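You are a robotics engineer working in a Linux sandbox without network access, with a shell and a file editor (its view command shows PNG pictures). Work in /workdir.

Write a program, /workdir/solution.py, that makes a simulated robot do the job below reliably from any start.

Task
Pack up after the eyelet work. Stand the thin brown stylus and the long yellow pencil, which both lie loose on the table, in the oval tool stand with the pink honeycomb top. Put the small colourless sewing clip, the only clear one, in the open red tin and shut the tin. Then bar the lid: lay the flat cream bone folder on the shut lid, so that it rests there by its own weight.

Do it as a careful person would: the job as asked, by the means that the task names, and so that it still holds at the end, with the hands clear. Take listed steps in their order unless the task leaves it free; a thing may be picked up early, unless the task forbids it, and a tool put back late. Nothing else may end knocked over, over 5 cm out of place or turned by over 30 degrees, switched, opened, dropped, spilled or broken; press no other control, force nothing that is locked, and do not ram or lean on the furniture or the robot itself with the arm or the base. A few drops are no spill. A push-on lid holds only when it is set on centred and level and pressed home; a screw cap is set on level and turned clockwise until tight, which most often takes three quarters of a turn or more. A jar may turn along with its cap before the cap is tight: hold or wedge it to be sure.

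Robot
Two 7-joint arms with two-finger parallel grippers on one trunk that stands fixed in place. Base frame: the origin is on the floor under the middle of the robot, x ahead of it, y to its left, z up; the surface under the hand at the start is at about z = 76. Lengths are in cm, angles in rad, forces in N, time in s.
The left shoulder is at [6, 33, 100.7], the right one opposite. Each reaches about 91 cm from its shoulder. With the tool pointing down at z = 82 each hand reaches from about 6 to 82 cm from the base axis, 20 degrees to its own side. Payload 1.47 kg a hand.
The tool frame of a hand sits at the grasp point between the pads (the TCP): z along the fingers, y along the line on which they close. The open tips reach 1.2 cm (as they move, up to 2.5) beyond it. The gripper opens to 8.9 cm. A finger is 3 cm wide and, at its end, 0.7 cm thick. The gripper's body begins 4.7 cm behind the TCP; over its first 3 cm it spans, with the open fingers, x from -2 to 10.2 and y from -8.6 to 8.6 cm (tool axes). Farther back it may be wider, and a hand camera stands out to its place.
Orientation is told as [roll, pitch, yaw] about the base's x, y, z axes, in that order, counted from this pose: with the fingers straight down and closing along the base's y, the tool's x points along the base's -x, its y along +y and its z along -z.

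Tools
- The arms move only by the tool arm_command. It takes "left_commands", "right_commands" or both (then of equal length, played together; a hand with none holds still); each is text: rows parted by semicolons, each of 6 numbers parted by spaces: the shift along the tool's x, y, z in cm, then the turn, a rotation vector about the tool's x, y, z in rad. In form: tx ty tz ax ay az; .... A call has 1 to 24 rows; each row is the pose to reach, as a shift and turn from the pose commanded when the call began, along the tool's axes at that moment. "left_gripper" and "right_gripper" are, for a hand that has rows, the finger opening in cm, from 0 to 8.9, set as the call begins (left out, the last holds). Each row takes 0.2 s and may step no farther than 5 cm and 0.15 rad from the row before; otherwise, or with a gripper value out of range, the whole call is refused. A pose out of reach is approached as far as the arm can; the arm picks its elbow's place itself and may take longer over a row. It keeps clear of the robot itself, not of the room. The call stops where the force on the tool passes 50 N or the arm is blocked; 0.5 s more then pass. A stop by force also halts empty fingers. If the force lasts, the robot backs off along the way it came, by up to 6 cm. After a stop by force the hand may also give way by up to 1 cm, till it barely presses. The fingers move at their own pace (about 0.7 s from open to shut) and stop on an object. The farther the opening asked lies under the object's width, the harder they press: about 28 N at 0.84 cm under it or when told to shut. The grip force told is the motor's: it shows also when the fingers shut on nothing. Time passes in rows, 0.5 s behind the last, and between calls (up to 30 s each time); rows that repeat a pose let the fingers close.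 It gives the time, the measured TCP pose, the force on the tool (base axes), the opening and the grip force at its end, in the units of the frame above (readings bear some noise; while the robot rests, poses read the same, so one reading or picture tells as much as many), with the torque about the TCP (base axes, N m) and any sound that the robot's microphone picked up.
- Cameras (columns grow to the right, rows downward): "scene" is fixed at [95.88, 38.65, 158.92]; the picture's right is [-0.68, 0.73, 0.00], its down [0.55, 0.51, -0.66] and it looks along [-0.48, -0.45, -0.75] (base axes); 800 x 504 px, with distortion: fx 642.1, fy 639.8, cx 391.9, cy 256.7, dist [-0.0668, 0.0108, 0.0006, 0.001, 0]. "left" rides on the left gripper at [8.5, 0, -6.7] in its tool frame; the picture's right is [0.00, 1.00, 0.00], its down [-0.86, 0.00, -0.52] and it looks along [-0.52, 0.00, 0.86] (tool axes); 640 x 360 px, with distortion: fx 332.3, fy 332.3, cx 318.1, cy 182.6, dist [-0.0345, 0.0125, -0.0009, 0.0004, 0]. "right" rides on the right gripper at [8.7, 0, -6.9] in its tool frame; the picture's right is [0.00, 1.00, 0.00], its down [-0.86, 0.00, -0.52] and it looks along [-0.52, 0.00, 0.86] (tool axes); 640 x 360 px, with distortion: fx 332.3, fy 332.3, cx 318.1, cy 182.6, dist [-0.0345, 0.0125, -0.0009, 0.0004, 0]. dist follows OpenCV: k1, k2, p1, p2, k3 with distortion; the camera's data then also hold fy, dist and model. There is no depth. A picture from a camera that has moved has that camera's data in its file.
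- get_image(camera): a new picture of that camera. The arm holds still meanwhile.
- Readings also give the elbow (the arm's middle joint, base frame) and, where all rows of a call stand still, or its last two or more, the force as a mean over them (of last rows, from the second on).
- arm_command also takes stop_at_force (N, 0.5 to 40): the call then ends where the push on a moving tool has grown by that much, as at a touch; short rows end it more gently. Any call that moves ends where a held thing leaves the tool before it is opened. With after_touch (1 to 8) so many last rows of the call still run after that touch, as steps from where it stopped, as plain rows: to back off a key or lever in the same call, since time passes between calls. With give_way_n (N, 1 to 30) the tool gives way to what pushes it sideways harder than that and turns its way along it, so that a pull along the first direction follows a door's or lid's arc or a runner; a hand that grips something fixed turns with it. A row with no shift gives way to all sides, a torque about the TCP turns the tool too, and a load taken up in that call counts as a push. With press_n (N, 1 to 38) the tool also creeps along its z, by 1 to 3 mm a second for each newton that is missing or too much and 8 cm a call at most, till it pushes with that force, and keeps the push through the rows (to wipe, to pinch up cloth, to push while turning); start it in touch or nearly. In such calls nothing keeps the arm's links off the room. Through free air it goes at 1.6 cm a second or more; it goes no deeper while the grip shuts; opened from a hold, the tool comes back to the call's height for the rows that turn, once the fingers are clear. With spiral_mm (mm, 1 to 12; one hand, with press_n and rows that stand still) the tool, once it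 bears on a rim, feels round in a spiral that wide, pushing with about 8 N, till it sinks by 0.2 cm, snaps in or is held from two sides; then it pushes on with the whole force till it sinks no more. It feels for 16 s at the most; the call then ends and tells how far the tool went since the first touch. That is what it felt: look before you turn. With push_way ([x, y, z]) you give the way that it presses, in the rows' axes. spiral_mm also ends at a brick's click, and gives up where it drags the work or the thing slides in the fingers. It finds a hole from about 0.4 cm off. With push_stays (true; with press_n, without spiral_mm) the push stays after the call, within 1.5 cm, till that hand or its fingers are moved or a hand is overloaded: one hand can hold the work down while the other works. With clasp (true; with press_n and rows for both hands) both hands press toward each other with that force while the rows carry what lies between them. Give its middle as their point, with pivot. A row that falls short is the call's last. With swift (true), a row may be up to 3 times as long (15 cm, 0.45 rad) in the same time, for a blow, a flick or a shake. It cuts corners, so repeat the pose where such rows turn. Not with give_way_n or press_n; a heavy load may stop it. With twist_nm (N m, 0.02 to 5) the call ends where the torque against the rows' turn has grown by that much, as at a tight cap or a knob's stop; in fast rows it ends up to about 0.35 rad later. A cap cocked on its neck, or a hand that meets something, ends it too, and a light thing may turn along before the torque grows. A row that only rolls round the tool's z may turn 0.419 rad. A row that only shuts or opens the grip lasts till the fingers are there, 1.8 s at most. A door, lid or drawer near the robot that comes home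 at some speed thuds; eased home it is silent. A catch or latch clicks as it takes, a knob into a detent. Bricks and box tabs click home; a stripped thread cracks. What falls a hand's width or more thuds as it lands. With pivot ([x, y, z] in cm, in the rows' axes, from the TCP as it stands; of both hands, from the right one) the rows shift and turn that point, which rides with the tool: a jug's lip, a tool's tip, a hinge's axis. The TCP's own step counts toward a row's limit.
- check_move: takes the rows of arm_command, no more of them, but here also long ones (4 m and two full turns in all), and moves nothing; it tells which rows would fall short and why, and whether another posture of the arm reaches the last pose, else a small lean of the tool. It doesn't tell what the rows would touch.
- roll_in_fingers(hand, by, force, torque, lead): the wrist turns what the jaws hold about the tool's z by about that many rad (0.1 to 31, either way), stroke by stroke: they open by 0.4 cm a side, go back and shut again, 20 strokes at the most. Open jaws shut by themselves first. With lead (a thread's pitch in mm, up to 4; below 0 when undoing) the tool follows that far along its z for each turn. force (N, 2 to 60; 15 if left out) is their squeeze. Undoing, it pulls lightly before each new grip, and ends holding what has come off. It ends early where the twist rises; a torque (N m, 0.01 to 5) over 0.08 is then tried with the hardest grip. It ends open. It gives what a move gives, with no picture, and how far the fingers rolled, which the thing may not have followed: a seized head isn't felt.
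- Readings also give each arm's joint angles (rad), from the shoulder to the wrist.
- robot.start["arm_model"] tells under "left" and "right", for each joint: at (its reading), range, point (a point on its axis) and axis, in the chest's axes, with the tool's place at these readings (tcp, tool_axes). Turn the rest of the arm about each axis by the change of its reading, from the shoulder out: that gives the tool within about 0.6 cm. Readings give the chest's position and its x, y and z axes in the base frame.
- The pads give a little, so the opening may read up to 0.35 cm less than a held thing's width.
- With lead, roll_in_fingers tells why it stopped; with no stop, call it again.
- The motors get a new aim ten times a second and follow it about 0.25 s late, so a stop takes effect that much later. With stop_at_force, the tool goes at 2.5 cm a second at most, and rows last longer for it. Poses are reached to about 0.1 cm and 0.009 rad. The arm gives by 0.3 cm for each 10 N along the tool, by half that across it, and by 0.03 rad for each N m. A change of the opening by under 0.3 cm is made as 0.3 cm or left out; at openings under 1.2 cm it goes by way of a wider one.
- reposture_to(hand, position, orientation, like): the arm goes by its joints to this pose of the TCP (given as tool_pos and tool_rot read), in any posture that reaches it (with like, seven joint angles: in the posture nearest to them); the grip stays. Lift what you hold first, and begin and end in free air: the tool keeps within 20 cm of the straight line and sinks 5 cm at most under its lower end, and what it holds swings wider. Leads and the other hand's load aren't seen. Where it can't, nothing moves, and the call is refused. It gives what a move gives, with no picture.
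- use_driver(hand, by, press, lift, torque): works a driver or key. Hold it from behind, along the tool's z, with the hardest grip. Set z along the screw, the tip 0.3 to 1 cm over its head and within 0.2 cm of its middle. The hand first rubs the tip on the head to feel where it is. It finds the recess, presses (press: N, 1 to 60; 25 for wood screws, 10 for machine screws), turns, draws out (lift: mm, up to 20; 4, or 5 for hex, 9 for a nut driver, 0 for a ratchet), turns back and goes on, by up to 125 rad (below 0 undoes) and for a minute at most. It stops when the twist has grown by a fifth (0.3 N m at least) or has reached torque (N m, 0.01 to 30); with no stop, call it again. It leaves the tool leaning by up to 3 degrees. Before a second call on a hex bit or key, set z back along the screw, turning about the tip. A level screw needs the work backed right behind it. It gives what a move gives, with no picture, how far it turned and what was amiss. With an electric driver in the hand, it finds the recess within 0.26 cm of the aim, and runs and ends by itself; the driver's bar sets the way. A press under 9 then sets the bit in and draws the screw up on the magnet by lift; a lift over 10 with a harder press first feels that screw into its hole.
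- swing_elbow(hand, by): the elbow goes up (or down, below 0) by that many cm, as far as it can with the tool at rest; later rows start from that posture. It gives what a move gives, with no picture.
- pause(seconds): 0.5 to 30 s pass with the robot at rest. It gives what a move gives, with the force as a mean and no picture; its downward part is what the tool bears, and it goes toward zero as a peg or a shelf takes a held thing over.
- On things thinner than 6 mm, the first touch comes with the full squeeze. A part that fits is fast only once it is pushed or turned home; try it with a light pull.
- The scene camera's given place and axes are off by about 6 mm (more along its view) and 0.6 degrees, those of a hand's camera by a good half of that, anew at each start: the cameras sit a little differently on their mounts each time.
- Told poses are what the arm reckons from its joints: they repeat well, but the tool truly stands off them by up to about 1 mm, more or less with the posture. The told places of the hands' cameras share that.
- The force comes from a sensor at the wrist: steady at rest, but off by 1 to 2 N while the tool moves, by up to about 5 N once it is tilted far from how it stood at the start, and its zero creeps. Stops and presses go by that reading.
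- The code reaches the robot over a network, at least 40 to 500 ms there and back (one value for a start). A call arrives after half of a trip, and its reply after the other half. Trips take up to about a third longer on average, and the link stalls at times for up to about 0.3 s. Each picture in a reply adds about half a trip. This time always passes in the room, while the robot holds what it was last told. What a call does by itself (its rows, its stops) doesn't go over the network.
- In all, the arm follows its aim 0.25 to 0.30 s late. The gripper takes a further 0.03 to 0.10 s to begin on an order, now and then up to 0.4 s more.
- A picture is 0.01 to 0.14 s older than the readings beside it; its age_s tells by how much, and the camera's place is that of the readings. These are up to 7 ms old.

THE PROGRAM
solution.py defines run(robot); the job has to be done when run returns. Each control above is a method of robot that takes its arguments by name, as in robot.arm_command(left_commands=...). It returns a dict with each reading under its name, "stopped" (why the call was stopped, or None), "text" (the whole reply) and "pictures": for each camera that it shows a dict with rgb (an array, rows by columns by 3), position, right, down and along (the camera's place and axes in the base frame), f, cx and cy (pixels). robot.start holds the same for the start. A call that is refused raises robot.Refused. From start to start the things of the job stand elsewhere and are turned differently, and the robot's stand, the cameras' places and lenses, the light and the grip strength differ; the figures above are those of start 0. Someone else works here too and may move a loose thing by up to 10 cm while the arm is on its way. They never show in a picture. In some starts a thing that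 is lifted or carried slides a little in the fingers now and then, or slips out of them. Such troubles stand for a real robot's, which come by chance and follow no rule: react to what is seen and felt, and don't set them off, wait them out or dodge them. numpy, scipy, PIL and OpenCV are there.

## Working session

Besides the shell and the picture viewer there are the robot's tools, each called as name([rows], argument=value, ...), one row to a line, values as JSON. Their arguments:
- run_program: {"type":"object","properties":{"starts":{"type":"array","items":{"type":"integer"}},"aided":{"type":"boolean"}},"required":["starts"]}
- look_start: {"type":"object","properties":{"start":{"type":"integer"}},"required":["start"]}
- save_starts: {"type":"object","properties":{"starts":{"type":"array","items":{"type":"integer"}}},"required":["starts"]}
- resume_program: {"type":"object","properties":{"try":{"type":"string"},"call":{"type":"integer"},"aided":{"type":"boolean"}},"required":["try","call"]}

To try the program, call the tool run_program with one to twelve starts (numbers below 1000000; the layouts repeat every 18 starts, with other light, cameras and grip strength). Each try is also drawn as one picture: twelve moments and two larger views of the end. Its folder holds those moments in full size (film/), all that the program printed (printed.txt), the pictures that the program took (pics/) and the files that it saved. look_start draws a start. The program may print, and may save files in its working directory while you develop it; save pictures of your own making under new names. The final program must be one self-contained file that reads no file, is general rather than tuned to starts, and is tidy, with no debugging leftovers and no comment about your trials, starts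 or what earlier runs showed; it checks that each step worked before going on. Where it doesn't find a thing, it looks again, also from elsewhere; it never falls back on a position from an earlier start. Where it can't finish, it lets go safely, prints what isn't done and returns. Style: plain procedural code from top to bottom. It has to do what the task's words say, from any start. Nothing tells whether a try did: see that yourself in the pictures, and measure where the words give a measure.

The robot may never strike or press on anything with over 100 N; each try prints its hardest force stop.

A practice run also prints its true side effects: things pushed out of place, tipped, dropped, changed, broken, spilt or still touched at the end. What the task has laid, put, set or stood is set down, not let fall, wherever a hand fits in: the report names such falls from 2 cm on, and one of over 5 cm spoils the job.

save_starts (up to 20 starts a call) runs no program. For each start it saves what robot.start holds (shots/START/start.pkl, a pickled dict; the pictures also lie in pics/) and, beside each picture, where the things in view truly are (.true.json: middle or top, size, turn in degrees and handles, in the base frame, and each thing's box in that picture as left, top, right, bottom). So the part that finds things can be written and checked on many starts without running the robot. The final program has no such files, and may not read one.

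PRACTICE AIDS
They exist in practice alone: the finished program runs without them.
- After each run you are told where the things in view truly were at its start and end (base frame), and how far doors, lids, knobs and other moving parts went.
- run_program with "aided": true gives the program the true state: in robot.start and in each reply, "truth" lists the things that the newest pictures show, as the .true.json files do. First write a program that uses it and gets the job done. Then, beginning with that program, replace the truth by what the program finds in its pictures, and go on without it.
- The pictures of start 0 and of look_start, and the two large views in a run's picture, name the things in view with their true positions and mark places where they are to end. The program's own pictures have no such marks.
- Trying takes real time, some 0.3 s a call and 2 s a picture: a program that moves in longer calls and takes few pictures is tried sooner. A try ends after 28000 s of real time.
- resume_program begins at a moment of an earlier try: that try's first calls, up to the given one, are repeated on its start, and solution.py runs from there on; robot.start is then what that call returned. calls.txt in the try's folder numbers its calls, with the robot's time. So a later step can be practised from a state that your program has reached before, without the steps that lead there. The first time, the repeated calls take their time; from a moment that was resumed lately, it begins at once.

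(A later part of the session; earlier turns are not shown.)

```bash
cd /workdir; cat src/b_vision.py
```

```text
# ---------------------------------------------------------------- geometry

def heading(angle):
    return np.array([np.cos(angle), np.sin(angle)])


def wrap(angle):
    return (angle + np.pi) % (2 * np.pi) - np.pi


def on_thing(place, along, across, z):
    """Points given in a thing's own axes, in the base frame."""
    along, across, z = np.broadcast_arrays(along, across, z)
    c, s = heading(place[2])
    return np.stack([place[0] + along * c - across * s, place[1] + along * s + across * c, z], -1)


def distance(a, b):
    return np.hypot(*(a[:2] - b[:2]))


def in_thing(place, xy):
    d = np.asarray(xy)[..., :2] - place[:2]
    return d @ heading(place[2]), d @ heading(place[2] + np.pi / 2)


def outline(along, across, length, width, corner):
    """Signed distance from a rounded rectangle, negative inside."""
    u, v = np.abs(along) - length / 2 + corner, np.abs(across) - width / 2 + corner
    return np.hypot(np.maximum(u, 0), np.maximum(v, 0)) + np.minimum(np.maximum(u, v), 0) - corner


def grid(half_along, half_across, step):
    n, m = round(half_along / step), round(half_across / step)
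    return np.meshgrid(np.arange(-n, n + 1) * step, np.arange(-m, m + 1) * step, indexing="ij")


def ramp(value, low, high):
    return np.clip((value - low) / (high - low), 0, 1)


def improve(score, start, steps):
    """Climbs from start to the nearest top of score."""
    start = np.array(start, float)
    simplex = np.vstack([start, start + np.diag(steps)])
    best = optimize.minimize(lambda q: -score(q), start, method="Nelder-Mead",
                             options={"initial_simplex": simplex, "xatol": 2e-3, "fatol": 1e-4, "maxfev": 400})
    return best.x, -best.fun


# ---------------------------------------------------------------- pictures

def project(pic, points):
    """Pixels of points in the base frame; what lies far outside the view lands far outside the picture."""
    d = np.asarray(points, float) - pic["position"]
    depth = np.maximum(d @ pic["along"], 0.1)
    x, y = np.clip(d @ pic["right"] / depth, -2, 2), np.clip(d @ pic["down"] / depth, -2, 2)
    k1, k2, p1, p2, k3 = pic["dist"]
    r = x * x + y * y
    gain = 1 + r * (k1 + r * (k2 + r * k3))
    return np.stack([pic["cx"] + pic["f"] * (x * gain + 2 * p1 * x * y + p2 * (r + 2 * x * x)),
                     pic["cy"] + pic["fy"] * (y * gain + p1 * (r + 2 * y * y) + 2 * p2 * x * y)], -1)


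def at_height(pic, pixel, z):
    """The point at height z that a pixel shows."""
    matrix = np.array([[pic["f"], 0, pic["cx"]], [0, pic["fy"], pic["cy"]], [0, 0, 1]])
    x, y = cv2.undistortPoints(np.array([[pixel]], float), matrix, np.array(pic["dist"], float)).ravel()
    ray = x * pic["right"] + y * pic["down"] + pic["along"]
    return pic["position"] + ray * (z - pic["position"][2]) / ray[2]


def sample(image, pixels):
    return ndimage.map_coordinates(image, [pixels[..., 1], pixels[..., 0]], output=np.float32, order=1)


def log_colours(rgb):
    return np.log(cv2.GaussianBlur(rgb.astype(np.float32), (0, 0), 0.6) + 4)


def prepare(raw, table_colour, offset, tcp, axes, opening):
    """A hand's picture with its camera put right, its colours told against the table's, and its fingers masked."""
    pic = dict(raw, position=raw["position"] + axes @ offset)
    r, g, b = np.moveaxis(log_colours(raw["rgb"]) - table_colour, -1, 0)
    pic.update(light=g, blue=b, red=r - g, yellow=g - b)
    seen = np.ones(g.shape, np.uint8)
    end = np.interp(opening, [3, 5, OPEN], [FINGER_END, 2.3, 1.25]) + 0.2
    for side in (-1, 1):
        corners = [(x, side * (opening / 2 + y), z) for x in (-1.7, 1.7)
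                   for y, z in ((-0.1, end), (1.0, end), (-0.1, end - 5.5), (3.0, end - 5.5))]
        cv2.fillConvexPoly(seen, cv2.convexHull(project(pic, tcp + np.array(corners) @ axes.T).astype(np.int32)), 0)
    pic["seen"] = seen.astype(np.float32)
    return pic


def without(pic, points):
    """The picture with the part that these points of the room span left out."""
    hull = cv2.convexHull(project(pic, points).astype(np.int32))
    return dict(pic, seen=cv2.fillConvexPoly(pic["seen"].copy(), hull, 0))


def camera_offset(shots):
    """How far a hand's camera sits off its told place, from the outline of the open fingers.

    The fingers are dark and stay put, so the brightest of several pictures shows them best.
    """
    raw, tcp, axes, opening = shots[-1]
    bright = np.max([log_colours(shot[0]["rgb"]).mean(2) for shot in shots], 0)
    t = np.linspace(0, 1, 10)[:, None]
    lines = [(np.array(a) + t * np.subtract(b, a) + [0, opening / 2, 0]) * [1, side, 1] for side in (-1, 1) for a, b in FINGER_EDGES]
    points = tcp + np.array(lines) @ axes.T
    way = np.diff(project(raw, points[:, [0, -1]]), axis=1)
    out = way[..., ::-1] * [1, -1] / np.linalg.norm(way, axis=-1, keepdims=True) * np.repeat([1, -1], len(FINGER_EDGES))[:, None, None]

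    def contrast(offset, reach):
        pixels = project(raw, points - axes @ offset)
        return np.tanh((sample(bright, pixels + reach * out) - sample(bright, pixels - reach * out)) / 0.7).mean()

    offset = max(np.stack(np.meshgrid(*[np.arange(-0.9, 1, 0.3)] * 3), -1).reshape(-1, 3), key=lambda o: contrast(o, 6))
    for reach in (6, 3, 1):
        offset, _ = improve(lambda o: contrast(o, reach), offset, [0.03 * reach] * 3)
    return offset


def top_view(pic, z, step, around=None, radius=None):
    """The picture laid out on the level plane at height z: rows run along x, columns along y."""
    low, high = AREA if around is None else (around[:2] - radius, around[:2] + radius)
    x, y = np.meshgrid(np.arange(low[0], high[0], step), np.arange(low[1], high[1], step), indexing="ij")
    pixels = project(pic, np.stack([x, y, np.full_like(x, z)], -1))
    view = {key: sample(pic[key], pixels) for key in ("light", "red", "yellow", "seen")}
    view.update(low=low, step=step, seen=view["seen"] > 0.99)
    return view


def in_view(view, values, points):
    return sample(values, (points[..., 1::-1] - view["low"][::-1]) / view["step"])


def narrow(view, values, width):
    """By how much the values stand out as something narrower than width."""
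    size = int(width / view["step"]) // 2 * 2 + 1
    disc = cv2.getStructuringElement(cv2.MORPH_ELLIPSE, (size, size))
    values = cv2.GaussianBlur(values, (0, 0), 0.6)
    return values - cv2.morphologyEx(np.where(view["seen"], values, np.float32(9)), cv2.MORPH_OPEN, disc)


def bare_table(pic):
    """The cells of the map that the picture shows as bare table."""
    view = top_view(pic, TABLE, CELL / 2)
    light, red, yellow = (cv2.GaussianBlur(view[key], (0, 0), 0.8) for key in ("light", "red", "yellow"))
    even = ndimage.maximum_filter(light, 5) - ndimage.minimum_filter(light, 5) < 0.16
    plain = even & view["seen"] & (np.abs(light) < 0.45) & (np.abs(red) < 0.12) & (np.abs(yellow) < 0.16)
    return ndimage.binary_opening(ndimage.binary_closing(plain), iterations=3)[::2, ::2]


# ---------------------------------------------------------------- what the things look like
# Each look is a list of (clue, zone, weight): the mean of a clue (0 to 1) over a zone in the thing's axes.

def rod_zones(clue, name):
    body, width = RODS[name]["length"] - RODS[name]["cone"], RODS[name]["width"]
    return [(clue, lambda a, b: outline(a, b, body, width, 0.1) < -0.05, 1),
            (clue, lambda a, b: np.abs(outline(a, b, body, width, 0.1) - 0.55) < 0.25, -1)]


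def pencil_look(v):
    return rod_zones(ramp(narrow(v, v["yellow"], 1.8), 0.1, 0.5) * ramp(v["yellow"], 0.35, 0.6), "pencil")


def stylus_look(v):
    brown = ramp(narrow(v, v["red"] + v["yellow"], 1.5), 0.06, 0.24) * ramp(v["light"], 0.15, -0.1)
    return rod_zones(brown * ramp(v["red"], 0.6, 0.45) * ramp(v["yellow"], 0.4, 0.25) * ramp(v["yellow"], -0.08, 0.02), "stylus")


def clip_look(v):
    pale = ramp(narrow(v, v["light"], 2.2), 0.1, 0.35)
    clear = pale * ramp(np.abs(v["red"] + 0.09), 0.2, 0.11) * ramp(np.abs(v["yellow"] + 0.03), 0.16, 0.09)
    return [(clear, lambda a, b: outline(a, b, 2.7, 1.0, 0.1) < 0, 1),
            (pale, lambda a, b: np.abs(outline(a, b, 2.7, 1.0, 0.1) - 0.45) < 0.3, -1.5),
            (ramp(np.abs(v["light"]), 0.4, 0.7), lambda a, b: np.abs(outline(a, b, 2.7, 1.0, 0.1) - 0.9) < 0.6, -0.6)]


def folder_edge(along, across):
    """Signed distance from the folder's outline; its pointed end lies towards +along."""
    half = 0.9 * np.sqrt(np.clip(1 - (np.maximum(along - 4.6, 0) / 2.75) ** 2, 0, 1))
    return np.maximum(outline(along, across, 14.5, 1.8, 0.6), np.abs(across) - half)


def folder_look(v):
    bright = ramp(v["light"], 0.25, 0.55)
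    cream = bright * ramp(v["yellow"], -0.08, -0.02) * ramp(v["yellow"], 0.3, 0.22) * ramp(v["red"], 0.1, 0.02)
    return [(cream, lambda a, b: folder_edge(a, b) < -0.05, 1),
            (bright, lambda a, b: np.abs(folder_edge(a, b) - 0.35) < 0.25, -1)]


def tin_edge(along, across):
    """Signed distance from the tin's rim; its hinge lies towards +along."""
    return outline(along, across, 7.25, 6.35, 0.8)


def open_tin_look(v):
    pale = ramp(v["light"], -0.15, 0.45) * ramp(v["red"], 0.25, 0.05)
    red = ramp(v["red"], 0.4, 0.7)
    return [(pale, lambda a, b: tin_edge(a, b) < -0.3, 0.7),
            (pale, lambda a, b: np.abs(tin_edge(a, b) - 0.6) < 0.35, -0.7),
            (red, lambda a, b: (np.abs(a - 4.4) < 0.5) & (np.abs(b) < 2.3), 0.6),
            (red, lambda a, b: tin_edge(a, b) < -0.3, -1),
            (red, lambda a, b: (np.abs(tin_edge(a, b) - 1.0) < 0.4) & (a < 2), -0.6)]


def shut_tin_look(v):
    red = ramp(v["red"], 0.25, 0.45)
    return [(red, lambda a, b: np.abs(tin_edge(a, b) + 0.15) < 0.22, 1),
            (red, lambda a, b: np.abs(tin_edge(a, b) + 0.9) < 0.3, -0.7),
            (red, lambda a, b: np.abs(tin_edge(a, b) - 0.6) < 0.3, -0.7)]


def stand_edge(along, across):
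    return outline(along, across, 10.3, 5.3, 2.65)


def stand_look(v):
    rosy = ramp(v["red"], 0.08, 0.2)
    pink = rosy * ramp(v["light"], -0.1, 0.2)
    return [(pink, lambda a, b: np.abs(stand_edge(a, b) + 0.33) < 0.25, 1),
            (ramp(v["light"], 0.2, -0.3) * rosy, lambda a, b: stand_edge(a, b) < -0.8, 0.5),
            (pink, lambda a, b: stand_edge(a, b) < -0.8, -0.5),
            (rosy, lambda a, b: np.abs(stand_edge(a, b) - 0.6) < 0.3, -0.7)]


# name: look, height of what is seen, half size, angles to try, least score in a close look, distance for that
LOOKS = {"stylus": (stylus_look, TABLE + 0.3, 6.5, np.arange(0, 180, 3), 0.55, 22),
         "pencil": (pencil_look, TABLE + 0.35, 7.7, np.arange(0, 180, 3), 0.55, 23),
         "clip": (clip_look, TABLE + 0.55, 3.0, np.arange(0, 180, 12), 0.72, 20),
         "folder": (folder_look, TABLE + 0.7, 8.0, np.arange(0, 360, 5), 0.55, 27),
         "open tin": (open_tin_look, TABLE + 0.6, 6.2, np.arange(0, 360, 8), 0.8, 24),
         "shut tin": (shut_tin_look, TIN_TOP, 5.8, np.arange(0, 180, 6), 0.4, 24),
         "stand": (stand_look, STAND_TOP, 6.3, np.arange(0, 180, 6), 0.7, 24)}


def match(pic, name, around, radius, z=None):
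    """The place within radius of around at which the picture looks most like the thing, and the score of that."""
    look, height, half, angles = LOOKS[name][:4]
    z = height if z is None else z
    view = top_view(pic, z, 0.15 if BOXES[name][0][2] < 1.5 else 0.25, around, radius + half)
    parts = [(np.float32(clue * view["seen"]), zone, weight) for clue, zone, weight in look(view)]
    x, y = grid(half, half, view["step"])
    rim = len(x) // 2
    best, place = -9, None
    for yaw in np.radians(angles):
        a, b = in_thing(np.array([0, 0, yaw]), np.stack([x, y], -1))
        total = sum(cv2.filter2D(clue, -1, np.float32(zone(a, b) * weight / zone(a, b).sum())) for clue, zone, weight in parts)
        _, top, _, (column, row) = cv2.minMaxLoc(total[rim:-rim, rim:-rim])
        if top > best:
            best, place = top, np.append(view["low"] + (np.array([row, column]) + rim) * view["step"], yaw)

    view = top_view(pic, z, 0.06, place, half + 2.5)
    a, b = grid(half, half, 0.09)
    parts = [(cv2.GaussianBlur(np.float32(clue * view["seen"]), (0, 0), 1), a[zone(a, b)], b[zone(a, b)], weight)
             for clue, zone, weight in look(view)]
    return improve(lambda q: sum(weight * in_view(view, clue, on_thing(q, a, b, 0)).mean() for clue, a, b, weight in parts),
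                   place, [0.15, 0.15, 0.04])


def rod_point(pic, name, body):
    """From the place of a rod's body: the rod's middle with the yaw towards its point, or None if the ends look alike."""
    length, cone = RODS[name]["length"], RODS[name]["cone"]
    along, across = np.meshgrid((length - cone) / 2 + np.linspace(0.45, cone - 0.1, 14), [-0.7, 0.7, -0.1, 0, 0.1])
    marks = []
    for side in (1, -1):
        pixels = project(pic, on_thing(body, side * along, across, LOOKS[name][1]))
        beside, middle = np.split(sample(pic["light"], pixels), [2])
        stands_out = np.maximum(middle.max(0) - beside.max(0), beside.min(0) - middle.min(0))
        marks.append(np.mean(np.clip(stands_out, 0, 0.4) * sample(pic["seen"], pixels).min(0)))
    yaw = body[2] + np.pi * (marks[1] > marks[0])
    return np.append(body[:2] + heading(yaw) * cone / 2, wrap(yaw)) if abs(marks[0] - marks[1]) > 0.08 else None


def lattice(along, across):
    """Brightness of the stand's top: a solid rim round a lattice of overlapping rings."""
    u, v = (along - HOLES[0][0] + 0.9) % 1.8 - 0.9, (across - HOLES[0][1] + 0.9) % 1.8 - 0.9
    rib = np.min([np.abs(np.hypot(u - i, v - j) - 1.275) for i, j in ((1.8, 0), (-1.8, 0), (0, 1.8), (0, -1.8))], 0)
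    return np.maximum(ramp(rib, 0.15, 0.01), ramp(stand_edge(along, across), -0.72, -0.58))


def fit_lattice(pic, place):
    """The stand's exact place near the given one, by how much the picture shows its top too high, and the fit's score."""
    a, b = grid(5.2, 2.7, 0.07)
    keep = (stand_edge(a, b) < -0.3) & (sample(pic["seen"], project(pic, on_thing(place, a, b, STAND_TOP))) > 0.99)
    if keep.sum() < 2500:
        return place, 0.0, 0.0
    a, b = a[keep], b[keep]
    model = lattice(a, b) - lattice(a, b).mean()
    model /= np.linalg.norm(model)
    image = np.exp(pic["light"])
    sight = (np.append(place[:2], STAND_TOP) - pic["position"]) / (STAND_TOP - pic["position"][2])

    def score(q):
        values = sample(image, project(pic, on_thing(q, a, b, STAND_TOP) + sight * q[3]))
        return values @ model / (np.linalg.norm(values - values.mean()) + 1e-6)

    shifts = np.stack(grid(0.9, 0.9, 0.15), -1).reshape(-1, 2)
    best, fit = improve(score, max((np.r_[place[:2] + d, place[2], 0] for d in shifts), key=score), [0.08, 0.08, 0.02, 0.15])
    return best[:3], best[3], fit


def fit_rim(pic, place):
    """The open tin's exact place, from the thin bright line of its rim."""
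    view = top_view(pic, TIN_RIM, 0.04, place, 6.5)
    line = cv2.GaussianBlur(np.float32(ramp(narrow(view, view["light"], 0.45), 0.03, 0.4) * view["seen"]), (0, 0), 1.5)
    a, b = grid(4, 3.5, 0.04)
    keep = (np.abs(tin_edge(a, b)) < 0.03) & (a < 3.2)

    def score(q):
        return in_view(view, line, on_thing(q, a[keep], b[keep], 0)).mean()

    shifts = np.stack(grid(0.6, 0.6, 0.1), -1).reshape(-1, 2)
    return improve(score, max((place + [dx, dy, turn] for dx, dy in shifts for turn in (-0.06, 0, 0.06)), key=score), [0.05, 0.05, 0.02])


def recognise(pic, name, around, radius, z=None):
    """The thing's exact place, or None if the picture doesn't show it within radius of around."""
    place, score = match(pic, name, around, radius, z)
    if score < LOOKS[name][4]:
        return None
    if name in RODS:
        return rod_point(pic, name, place)
    if name == "stand":
        place, _, fit = max((fit_lattice(pic, place + [0, 0, turn]) for turn in (0, np.pi)), key=lambda f: f[2])
        return place if fit > 0.55 else None
    if name == "open tin":
        exact, fit = fit_rim(pic, place)
        return exact if fit > 0.25 else place
    return place


def held_rod_end(pic, name, tip, way):
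    """The pixel at which the body of a held rod ends, sought along the line on which the rod is thought to lie."""
    points = tip + (np.arange(-2.6, 1.8, 0.02)[:, None] - RODS[name]["cone"]) * way
    profile = np.mean([sample(pic["blue"], project(pic, points + across * pic["right"])) for across in (-0.08, 0, 0.08)], 0)
    steps = ndimage.correlate1d(profile, np.r_[np.full(15, -1 / 15), 0, np.full(15, 1 / 15)], mode="nearest")
    first = np.argmax(steps > max(0.12, 0.35 * steps.max()))
    end = first + np.argmax(steps[first:first + 20])
    return project(pic, points[end]) if steps[end] > 0.12 else None


def standing_rod(pics, name, stand):
    """The foot and the top of the line out of the stand on which two of the pictures show the rod, and the score of that."""
    a, b = grid(4.5, 2.0, 0.4)
    feet = on_thing(stand, a, b, STAND_TOP)[stand_edge(a, b) < -0.6]
    x, y = grid(0.55, 0.55, 0.025)
    ways = np.stack([x, y, np.ones_like(x)], -1).reshape(-1, 3)
    ways = (ways * RODS[name]["length"] / np.linalg.norm(ways, axis=1, keepdims=True)) - ways * (STAND_TOP - STAND_FLOOR)
    clues = [cv2.GaussianBlur(np.float32(LOOKS[name][0](dict(pic, step=0.085, seen=pic["seen"] > 0))[0][0]), (0, 0), 1) for pic in pics]

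    def scores(foot):
        points = foot + np.linspace(0.35, 0.92, 8)[:, None, None] * ways
        return np.sort([sample(clue, project(pic, points)).mean(0) for pic, clue in zip(pics, clues)], 0)[-2]

    table = np.array([scores(foot) for foot in feet])
    foot, way = np.unravel_index(table.argmax(), table.shape)
    return np.array([feet[foot], feet[foot] + ways[way]]), table.max()


def tin_floor(pic, tin):
    """The tin and its surroundings laid out in its own axes: these axes, the brightness, and the distance from the eyelets."""
    a, b = grid(6.0, 5.6, 0.08)
    pixels = project(pic, on_thing(tin, a, b, TABLE + 0.4))
    inside = {"step": 0.08, "seen": (tin_edge(a, b) < -0.2) & (a < 3.2)}
    copper = ramp(narrow(inside, sample(pic["red"] + pic["yellow"], pixels), 1.3), 0.08, 0.3) * inside["seen"]
    disc = np.hypot(*grid(0.48, 0.48, 0.08)) < 0.45
    blobs = cv2.GaussianBlur(cv2.filter2D(copper, -1, disc / disc.sum()), (0, 0), 1)
    middles = (blobs == ndimage.maximum_filter(blobs, 9)) & (blobs > 0.22)
    return a, b, sample(pic["light"], pixels), ndimage.distance_transform_edt(~middles, 0.08) - 0.4


def clip_shapes():
    """For each yaw to try, the signed distance from the outline of a clip that lies so."""
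    points = np.stack(grid(2.0, 2.0, 0.08), -1)
    return [(yaw, outline(*in_thing(np.array([0, 0, yaw]), points), 2.7, 1.0, 0.1)) for yaw in np.arange(0, np.pi, np.pi / 24)]


def free_spot(pic, tin):
    """The place in the tin's own axes at which the clip has the most room; the lid minds it least far from the hinge."""
    a, b, _, from_eyelets = tin_floor(pic, tin)
    room = np.minimum(from_eyelets, -0.1 - tin_edge(a, b))
    best = []
    for yaw, shape in clip_shapes():
        least = cv2.GaussianBlur(cv2.erode(room, np.uint8(shape < 0)), (0, 0), 1) - 0.06 * a
        best.append((least.max(), a.flat[least.argmax()], b.flat[least.argmax()], yaw))
    return np.array(max(best)[1:])


def clip_at_tin(pic, tin):
    """Where in the tin's own axes the clip shows, darker than the tin's floor or paler than the table, and whether it
    lies clear of the rim and the eyelets; or None."""
    a, b, light, from_eyelets = tin_floor(pic, tin)
    inside, outside = ({"step": 0.08, "seen": (side * tin_edge(a, b) > 0.15) & (a < 3.3)} for side in (-1, 1))
    marks = narrow(inside, -light, 1.7) * inside["seen"] + narrow(outside, light, 1.7) * outside["seen"]
    marks = marks - np.maximum(ndimage.grey_opening(marks, (45, 1)), ndimage.grey_opening(marks, (1, 45)))
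    marks = ramp(marks, 0.05, 0.18) * (from_eyelets > 0.15)
    best = []
    for yaw, shape in clip_shapes():
        body, round_it = shape < 0, np.abs(shape - 0.3) < 0.2
        score = cv2.filter2D(marks, -1, body / body.sum() - round_it / round_it.sum()) * (tin_edge(a, b) < 0.8)
        best.append((score.max(), a.flat[score.argmax()], b.flat[score.argmax()], yaw))
    score, *spot = max(best)
    covered = outline(*in_thing(np.array(spot), np.stack([a, b], -1)), 2.7, 1.0, 0.1) < 0
    return (np.array(spot), from_eyelets[covered].min() > -0.15 and tin_edge(a, b)[covered].max() < 0) if score > 0.28 else None
```

```bash
cd /workdir; cat src/c_motion.py
```

```text
# ---------------------------------------------------------------- poses and room

def bearing(hand, point):
    return np.arctan2(point[1] - SHOULDER[hand][1], point[0] - SHOULDER[hand][0])


def nearer_hand(point):
    return "left" if point[1] > 0 else "right"


def hand_axes(pose):
    c, s = heading(pose[3])
    return Rotation.from_rotvec([pose[5], -pose[4], 0]).as_matrix() @ np.array([[c, s, 0], [s, -c, 0], [0, 0, -1]])


def pose_of(hand):
    """The hand's measured pose; the joints tell how far the wrist is wound."""
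    tcp, joints = job.now[hand + "_tool_pos"], job.now[hand + "_joint angles"]
    axes = Rotation.from_euler("xyz", job.now[hand + "_tool_rot"]).as_matrix() * [-1, 1, -1]
    lean = axes[:2, 2] / np.sinc(np.arccos(min(-axes[2, 2], 1)) / np.pi)
    x = Rotation.from_rotvec([-lean[1], lean[0], 0]).apply(axes[:, 0])
    wound = bearing(hand, tcp) + SIDE[hand] * (joints[4] + joints[6])
    return np.r_[tcp, wound + wrap(np.arctan2(x[1], x[0]) - wound), lean]


def in_base(pose, points):
    return pose[:3] + np.asarray(points) @ hand_axes(pose).T


def in_tool(pose, points):
    return (points - pose[:3]) @ hand_axes(pose)


def pose_with(point, carried, turn):
    """The pose with this spin and lean that brings a point carried by the tool to a point of the room."""
    return np.r_[point - in_base(np.r_[0, 0, 0, turn], carried), turn]


def pinch_pose(hand, place, grip, floor):
    """The pose in which the fingers stand on the floor astride a thing; grip is (how far along it, turn, tilt)."""
    along, turn, tilt = grip
    spot = on_thing(place, along, 0, floor)
    spin = bearing(hand, spot) + wrap(place[2] + turn - bearing(hand, spot))
    return pose_with(spot, [-FINGER_HALF * np.sign(tilt), 0, FINGER_END], np.r_[spin, tilt * heading(spin)])


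def strain(hand, pose):
    """By how many cm a pose lies outside what the arm does with ease."""
    fingers = hand_axes(pose)[:, 2]
    wrist = pose[:3] - 24.7 * fingers - SHOULDER[hand]
    reach = np.hypot(wrist @ fingers, np.linalg.norm(np.cross(wrist, fingers)) - 7.6)
    return np.maximum([reach - 62, 22 - reach, 18 - wrist[0], 20 * (abs(pose[3] - bearing(hand, pose)) - 2.6)], 0).sum()


def hand_points(opening):
    """Points over the fingers, the gripper's body with its camera, and the wrist, in the tool's axes."""
    half = opening / 2
    slices = [(FINGER_END, -1.5, 1.5, half + 0.7), (0.8, -1.5, 1.5, half + 1.4), (-1.0, -1.5, 1.5, half + 2.2),
              (-3.0, -1.5, 1.5, half + 3.2), (-4.0, -2, 10.2, half + 4.2), (-8, -4.5, 11, 7), (-14, -6, 7, 6), (-22, -7, 7, 7)]
    return np.array([(x, y, z) for z, back, front, side in slices
                     for x in np.linspace(back, front, int((front - back) / 1.4) + 2)
                     for y in np.linspace(-side, side, int(side / 0.7) + 2)])


def cells(points):
    index = np.clip(np.round((points[..., :2] - AREA[0]) / CELL).astype(int), 0, np.array(job.bare.shape) - 1)
    return index[..., 0], index[..., 1]


def note_bare(bare):
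    """Adds to the map of bare table; the rest is clutter, but for what lies before the table's front edge."""
    job.bare |= bare
    before_edge = ~np.maximum.accumulate(job.bare, 0) & job.bare.any(0)
    job.from_clutter = ndimage.distance_transform_edt(job.bare | before_edge, CELL)


def top_at(points, margin, clutter=True, but=None):
    """The height of whatever may be within margin of these points."""
    top = np.where(clutter & (job.from_clutter[cells(points)] < margin), CLUTTER_TOP, TABLE)
    for name, place in job.places.items():
        a, b = in_thing(place, points)
        for along, length, width, height in BOXES[name] * (name != but):
            top = np.maximum(top, TABLE + height * (outline(a - along, b, length, width, 0) < margin))
    for foot, end in job.standing.values():
        for point in np.linspace(foot, end, 6):
            top = np.maximum(top, (point[2] + 1.5) * (np.linalg.norm(points[..., :2] - point[:2], axis=-1) < margin + 0.6))
    return top


def lack(pose, points, margin, **what):
    """By how much the hand would have to rise for these points of it to clear everything."""
    points = in_base(pose, points)
    return (top_at(points, margin, **what) - points[:, 2]).max()


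def raised(pose, points, margin):
    """The pose, raised if need be so that these points of the hand are well clear of everything."""
    return pose + UP * max(lack(pose, points, margin) + 1.5, 0)


# ---------------------------------------------------------------- moving

def command(hand, rows, opening=None, guard=None):
    """Plays the rows. True if they ended at a touch that was guarded for."""
    order = {hand + "_commands": "; ".join(" ".join(f"{value:.4f}" for value in row) for row in rows),
             hand + "_gripper": opening, "stop_at_force": guard}
    try:
        reply = job.robot.arm_command(**{key: value for key, value in order.items() if value is not None})
    except job.robot.Refused as refusal:
        raise Trouble(f"a move was refused: {refusal}")
    job.now.update(reply)
    stopped = reply["stopped"] or ""
    if job.load and ("left the tool" in stopped or reply[hand + "_width"] < 0.3):
        name, job.load = job.load.name, None
        job.places[name] = np.append(pose_of(hand)[:2], 0)
        raise Trouble(f"the {name} slipped out of the fingers")
    if stopped and guard is None:
        raise Trouble(stopped)
    return bool(stopped)


def set_opening(hand, opening):
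    command(hand, [np.zeros(6)], opening)


def move(hand, *goals, opening=None, guard=None, step=3.0):
    """Takes the hand straight through the goals. True if a guarded move ended at a touch."""
    path = [pose_of(hand)]
    for goal in goals:
        change = goal - path[-1]
        count = int(max(np.linalg.norm(change[:3]) / step, (abs(change[3]) + np.linalg.norm(change[4:])) / 0.12)) + 1
        path += list(np.linspace(path[-1], goal, count + 1)[1:])
    for first in range(1, len(path), 22):
        here, poses = pose_of(hand), path[first:first + 22]
        turns = Rotation.from_matrix([hand_axes(here).T @ hand_axes(pose) for pose in poses]).as_rotvec()
        if command(hand, np.hstack([in_tool(here, np.array(poses)[:, :3]), turns]), opening, guard):
            return True
        short = np.abs(pose_of(hand) - poses[-1])
        if short[:3].max() > 1.2 or short[3:].max() > 0.12:
            raise Trouble(f"the {hand} arm fell short")
    return False


def travel(hand, goal, opening=None):
    """Takes the hand to the goal over or round what is in the way; a load is kept low. The other hand makes room first."""
    if job.busy not in (None, hand):
        park(job.busy)
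    job.busy = hand
    start = pose_of(hand)
    points = hand_points(max(job.now[hand + "_width"], opening or 0))
    if job.load:
        points = np.vstack([points, job.load.points])
    aside = np.r_[heading(np.arctan2(goal[0] - start[0], start[1] - goal[1])), 0, 0, 0, 0]
    routes = []
    for detour in (0, -5, 5, -9, 9) if job.load else (0,):
        via = (start + goal) / 2 + detour * aside
        poses = np.vstack([np.linspace(start, via, 14), np.linspace(via, goal, 14)])
        height = max(pose[2] + lack(pose, points, 1.5 if job.load else 8) for pose in poses) + (1.5 if job.load else 2.5)
        routes.append((height + 0.15 * abs(detour) + strain(hand, via), height, via))
    _, height, via = min(routes, key=lambda route: route[0])
    start_high, via_high, goal_high = (pose + UP * max(height - pose[2], 0) for pose in (start, via, goal))
    if start_high[2] > start[2]:
        move(hand, start_high, step=1.5 if job.load else 3.0)
    move(hand, via_high, goal_high, opening=opening, step=2.5 if job.load else 3.5)
    if goal_high[2] > goal[2] and move(hand, goal, guard=6):
        raise Trouble("the hand met something on its way down")


def park(hand):
    travel(hand, np.array([35, 38 * SIDE[hand], 100, 0, 0, 0.0]), OPEN)
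    job.busy = None


def lower(hand, pose, beyond, guard):
    """Lowers the hand to the pose and beyond, until it touches; how far above the pose that is."""
    if pose_of(hand)[2] < pose[2] + 1.5 or not move(hand, pose + UP, guard=guard + 2):
        move(hand, pose - UP * beyond, guard=guard, step=0.25)
    return pose_of(hand)[2] - pose[2]


def pinch(hand, name, pose):
    """Sets the fingers down astride a thing, shuts them on it and lifts it a little."""
    place, (_, length, width, _) = job.places[name], BOXES[name][0]
    travel(hand, pose + UP * 4, width + GAP)
    if lower(hand, pose, 0.7, 2) > 0.3:
        raise Trouble(f"a finger met something beside the {name}")
    if name == "folder":                                      # a snap would jolt the papers under its end
        set_opening(hand, width - 0.1)
    set_opening(hand, 0)
    if abs(job.now[hand + "_width"] - width) > 0.45:
        set_opening(hand, width + GAP)
        raise Trouble(f"the fingers didn't get the {name}")
    here = pose_of(hand)
    points = on_thing(place, np.linspace(-length / 2, length / 2, 12), 0, TABLE + here[2] - pose[2])
    job.load = SimpleNamespace(name=name, place=job.places.pop(name), pose=here, points=in_tool(here, points) * [1, 0, 1])
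    move(hand, here + UP * 1.5, step=0.5)


def let_go(hand, place=None, gap=GAP):
    load, job.load = job.load, None
    if place is not None:
        job.places[load.name] = place
    set_opening(hand, job.now[hand + "_width"] + gap)


def put_back():
    """Sets down what the hand still holds: where it was taken from or, failing that, right below."""
    hand, load = job.busy, job.load
    for pose in (load.pose, np.r_[pose_of(hand)[:2], load.pose[2], pose_of(hand)[3:]]) if load else ():
        try:
            if pose is load.pose:
                travel(hand, pose + UP * 3)
            lower(hand, pose, 0.5, 3)
            let_go(hand, load.place + np.append(pose[:2] - load.pose[:2], 0))
        except Trouble as trouble:
            print(f"While putting the {load.name} back: {trouble}")
        if not job.load:
            return


def plan(name, grips, floor, targets, target_floor):
    """The hand, grip and target with which a thing is taken and set down with the least strain and crowding."""
    points = hand_points(BOXES[name][0][2] + GAP)

    def cost(hand, pose):
        crowding = sum(max(lack(pose, points, margin, clutter=False, but=name) - 0.05, 0) for margin in (0.2, 1.2))
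        return (3 * strain(hand, pose) + strain(hand, pose + UP * 15) + 3 * crowding
                + 0.03 * distance(pose, SHOULDER[hand]) + 0.3 * abs(pose[3] - bearing(hand, pose)))

    takes, options = [], []
    for hand, (along, extra), turn, tilt in product(SIDE, grips, (0, np.pi), (0, 0.15, 0.3, 0.45, 0.6)):
        grip = (along - 0.7 * np.cos(turn) * np.sign(tilt), turn, tilt)
        pose = pinch_pose(hand, job.places[name], grip, floor)
        takes.append((cost(hand, pose) + extra + 3 * tilt, hand, grip, pose[3]))
    for (taking, hand, grip, spin), target in product(sorted(takes)[:40], targets):
        pose = pinch_pose(hand, target, grip, target_floor)
        options.append((taking + cost(hand, pose) + 0.4 * abs(pose[3] - spin), hand, grip, target))
    return min(options, key=lambda option: option[0])[1:]


# ---------------------------------------------------------------- looking

def take_in(hand, raw):
    """Makes a picture ready for use, and learns from it about the camera and the table."""
    pose, opening = pose_of(hand), job.now[hand + "_width"]
    shot = (raw, pose[:3], hand_axes(pose), opening)
    if opening > OPEN - 0.1 and len(job.shots[hand]) < 8:
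        job.shots[hand].append(shot)
        job.offset[hand] = camera_offset(job.shots[hand])
    pic = prepare(raw, job.table_colour[hand], job.offset[hand], *shot[1:])
    if not job.load and pic["along"][2] < -0.8:
        note_bare(bare_table(pic))
    return pic


def picture(hand):
    return take_in(hand, job.robot.get_image(camera=hand)["pictures"][hand])


def look(hand, target, nearest, turn=0.0):
    """A picture of a spot of the table, from as near as there is room."""
    way = bearing(hand, target)
    tilt = np.interp(distance(target, SHOULDER[hand]), [28, 55, 80], [0, 0.45, 0.8])
    for far in np.arange(nearest, 46, 2.0):
        pose = pose_with(np.append(target[:2], TABLE), CAMERA + far * VIEW, np.r_[way + turn, tilt * heading(way)])
        if lack(pose, hand_points(OPEN), 2.5) < -1:
            break
    travel(hand, pose, OPEN)
    return picture(hand)


def side_views(hand, target, ways):
    """For each way, the easiest pose that looks along it and down at the target; the easiest of them come first."""
    leans = np.arange(-0.9, 1, 0.15)
    poses = [pose_with(target, CAMERA + 28 * VIEW, turn)
             for turn in product(bearing(hand, target) + np.arange(-2.4, 2.5, 0.4), leans, leans) if np.hypot(*turn[1:]) < 1.1]
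    sights = np.array([hand_axes(pose)[:2] @ VIEW for pose in poses])
    efforts = np.array([3 * strain(hand, pose) + 3 * np.hypot(*pose[4:]) + 0.5 * abs(pose[3] - pose_of(hand)[3]) for pose in poses])
    costs = np.array([efforts + 40 * np.linalg.norm(sights - 0.66 * heading(way), axis=1) for way in ways])
    return [poses[row.argmin()] for row in sorted(costs, key=min)]


def sighting(pic, name, around):
    """Where a picture from afar shows something much like the thing, with the score; or None."""
    place, score = match(pic, name, around, 22)
    front_edge = AREA[0, 0] + CELL * np.argmax(job.bare.sum(1) > 20)
    inside = np.all((AREA[0] < place[:2]) & (place[:2] < AREA[1] - 5)) and place[0] > front_edge - 4 * (name in RODS)
    return (score, place) if inside and score > 0.6 * LOOKS[name][4] else None


def guesses(name):
    """Places at which the thing may be: where it was last, then whatever new looks turn up, near there and all round."""
    last = [job.places[name]] if name in job.places else []
    yield from last
    for turn in (0, 0.9):
        for spot in last + sorted(SEARCH, key=lambda spot: distance(spot, last[0]) if last else 0):
            seen = sighting(look(nearer_hand(spot), spot, 36, turn), name, spot)
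            if seen:
                yield seen[1]


def crosses_stand(name, place):
    """Whether a rod that lay at this place would run into the stand: so looks one that stands in it."""
    line = on_thing(place, np.linspace(-0.5, 0.5, 15) * RODS[name]["length"], 0, TABLE)
    return stand_edge(*in_thing(job.places["stand"], line)).min() < -0.3


def find(name, hand=None):
    """The thing's place from a close look, and that picture."""
    for count, guess in enumerate(guesses(name)):
        for _ in range(3):
            easy = hand and distance(guess, SHOULDER[hand]) < 78
            pic = look(hand if easy else nearer_hand(guess), guess, LOOKS[name][5], (0, -0.8, 0.8)[count % 3])
            if name == "clip":
                pic = without(pic, on_thing(job.places["open tin"], [-4, -4, 4, 4], [-3.5, 3.5, 3.5, -3.5], TIN_RIM))
            place = recognise(pic, name, guess, 11)
            if place is None or (name in RODS and crosses_stand(name, place)):
                break
            note_place(name, place)
            if distance(place, guess) < 2.5:
                return place, pic
            guess = place
    raise Trouble(f"the {name} wasn't found")


def note_place(name, place):
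    """Remembers a thing's place; what stands in the stand goes with it, and the ground under a thing is no clutter."""
    if name == "stand" and job.standing:
        job.standing = {rod: on_thing(place, *in_thing(job.places[name], ends), ends[:, 2]) for rod, ends in job.standing.items()}
    job.places[name] = place
    a, b = in_thing(place, np.moveaxis(np.indices(job.bare.shape), 0, -1) * CELL + AREA[0])
    for along, length, width, height in BOXES[name] * (name != "folder"):
        note_bare(outline(a - along, b, length, width, 0) < 1.2 + 0.3 * height)


def survey():
    """A first, rough look over the table."""
    pics = [(look(nearer_hand(spot), spot, 38), spot) for spot in SEARCH[:3]]
    for name in ("stand", "open tin", "stylus", "pencil", "clip", "folder"):
        seen = [found for found in (sighting(pic, name, spot) for pic, spot in pics) if found]
        if seen:
            note_place(name, max(seen, key=lambda found: found[0])[1])
```

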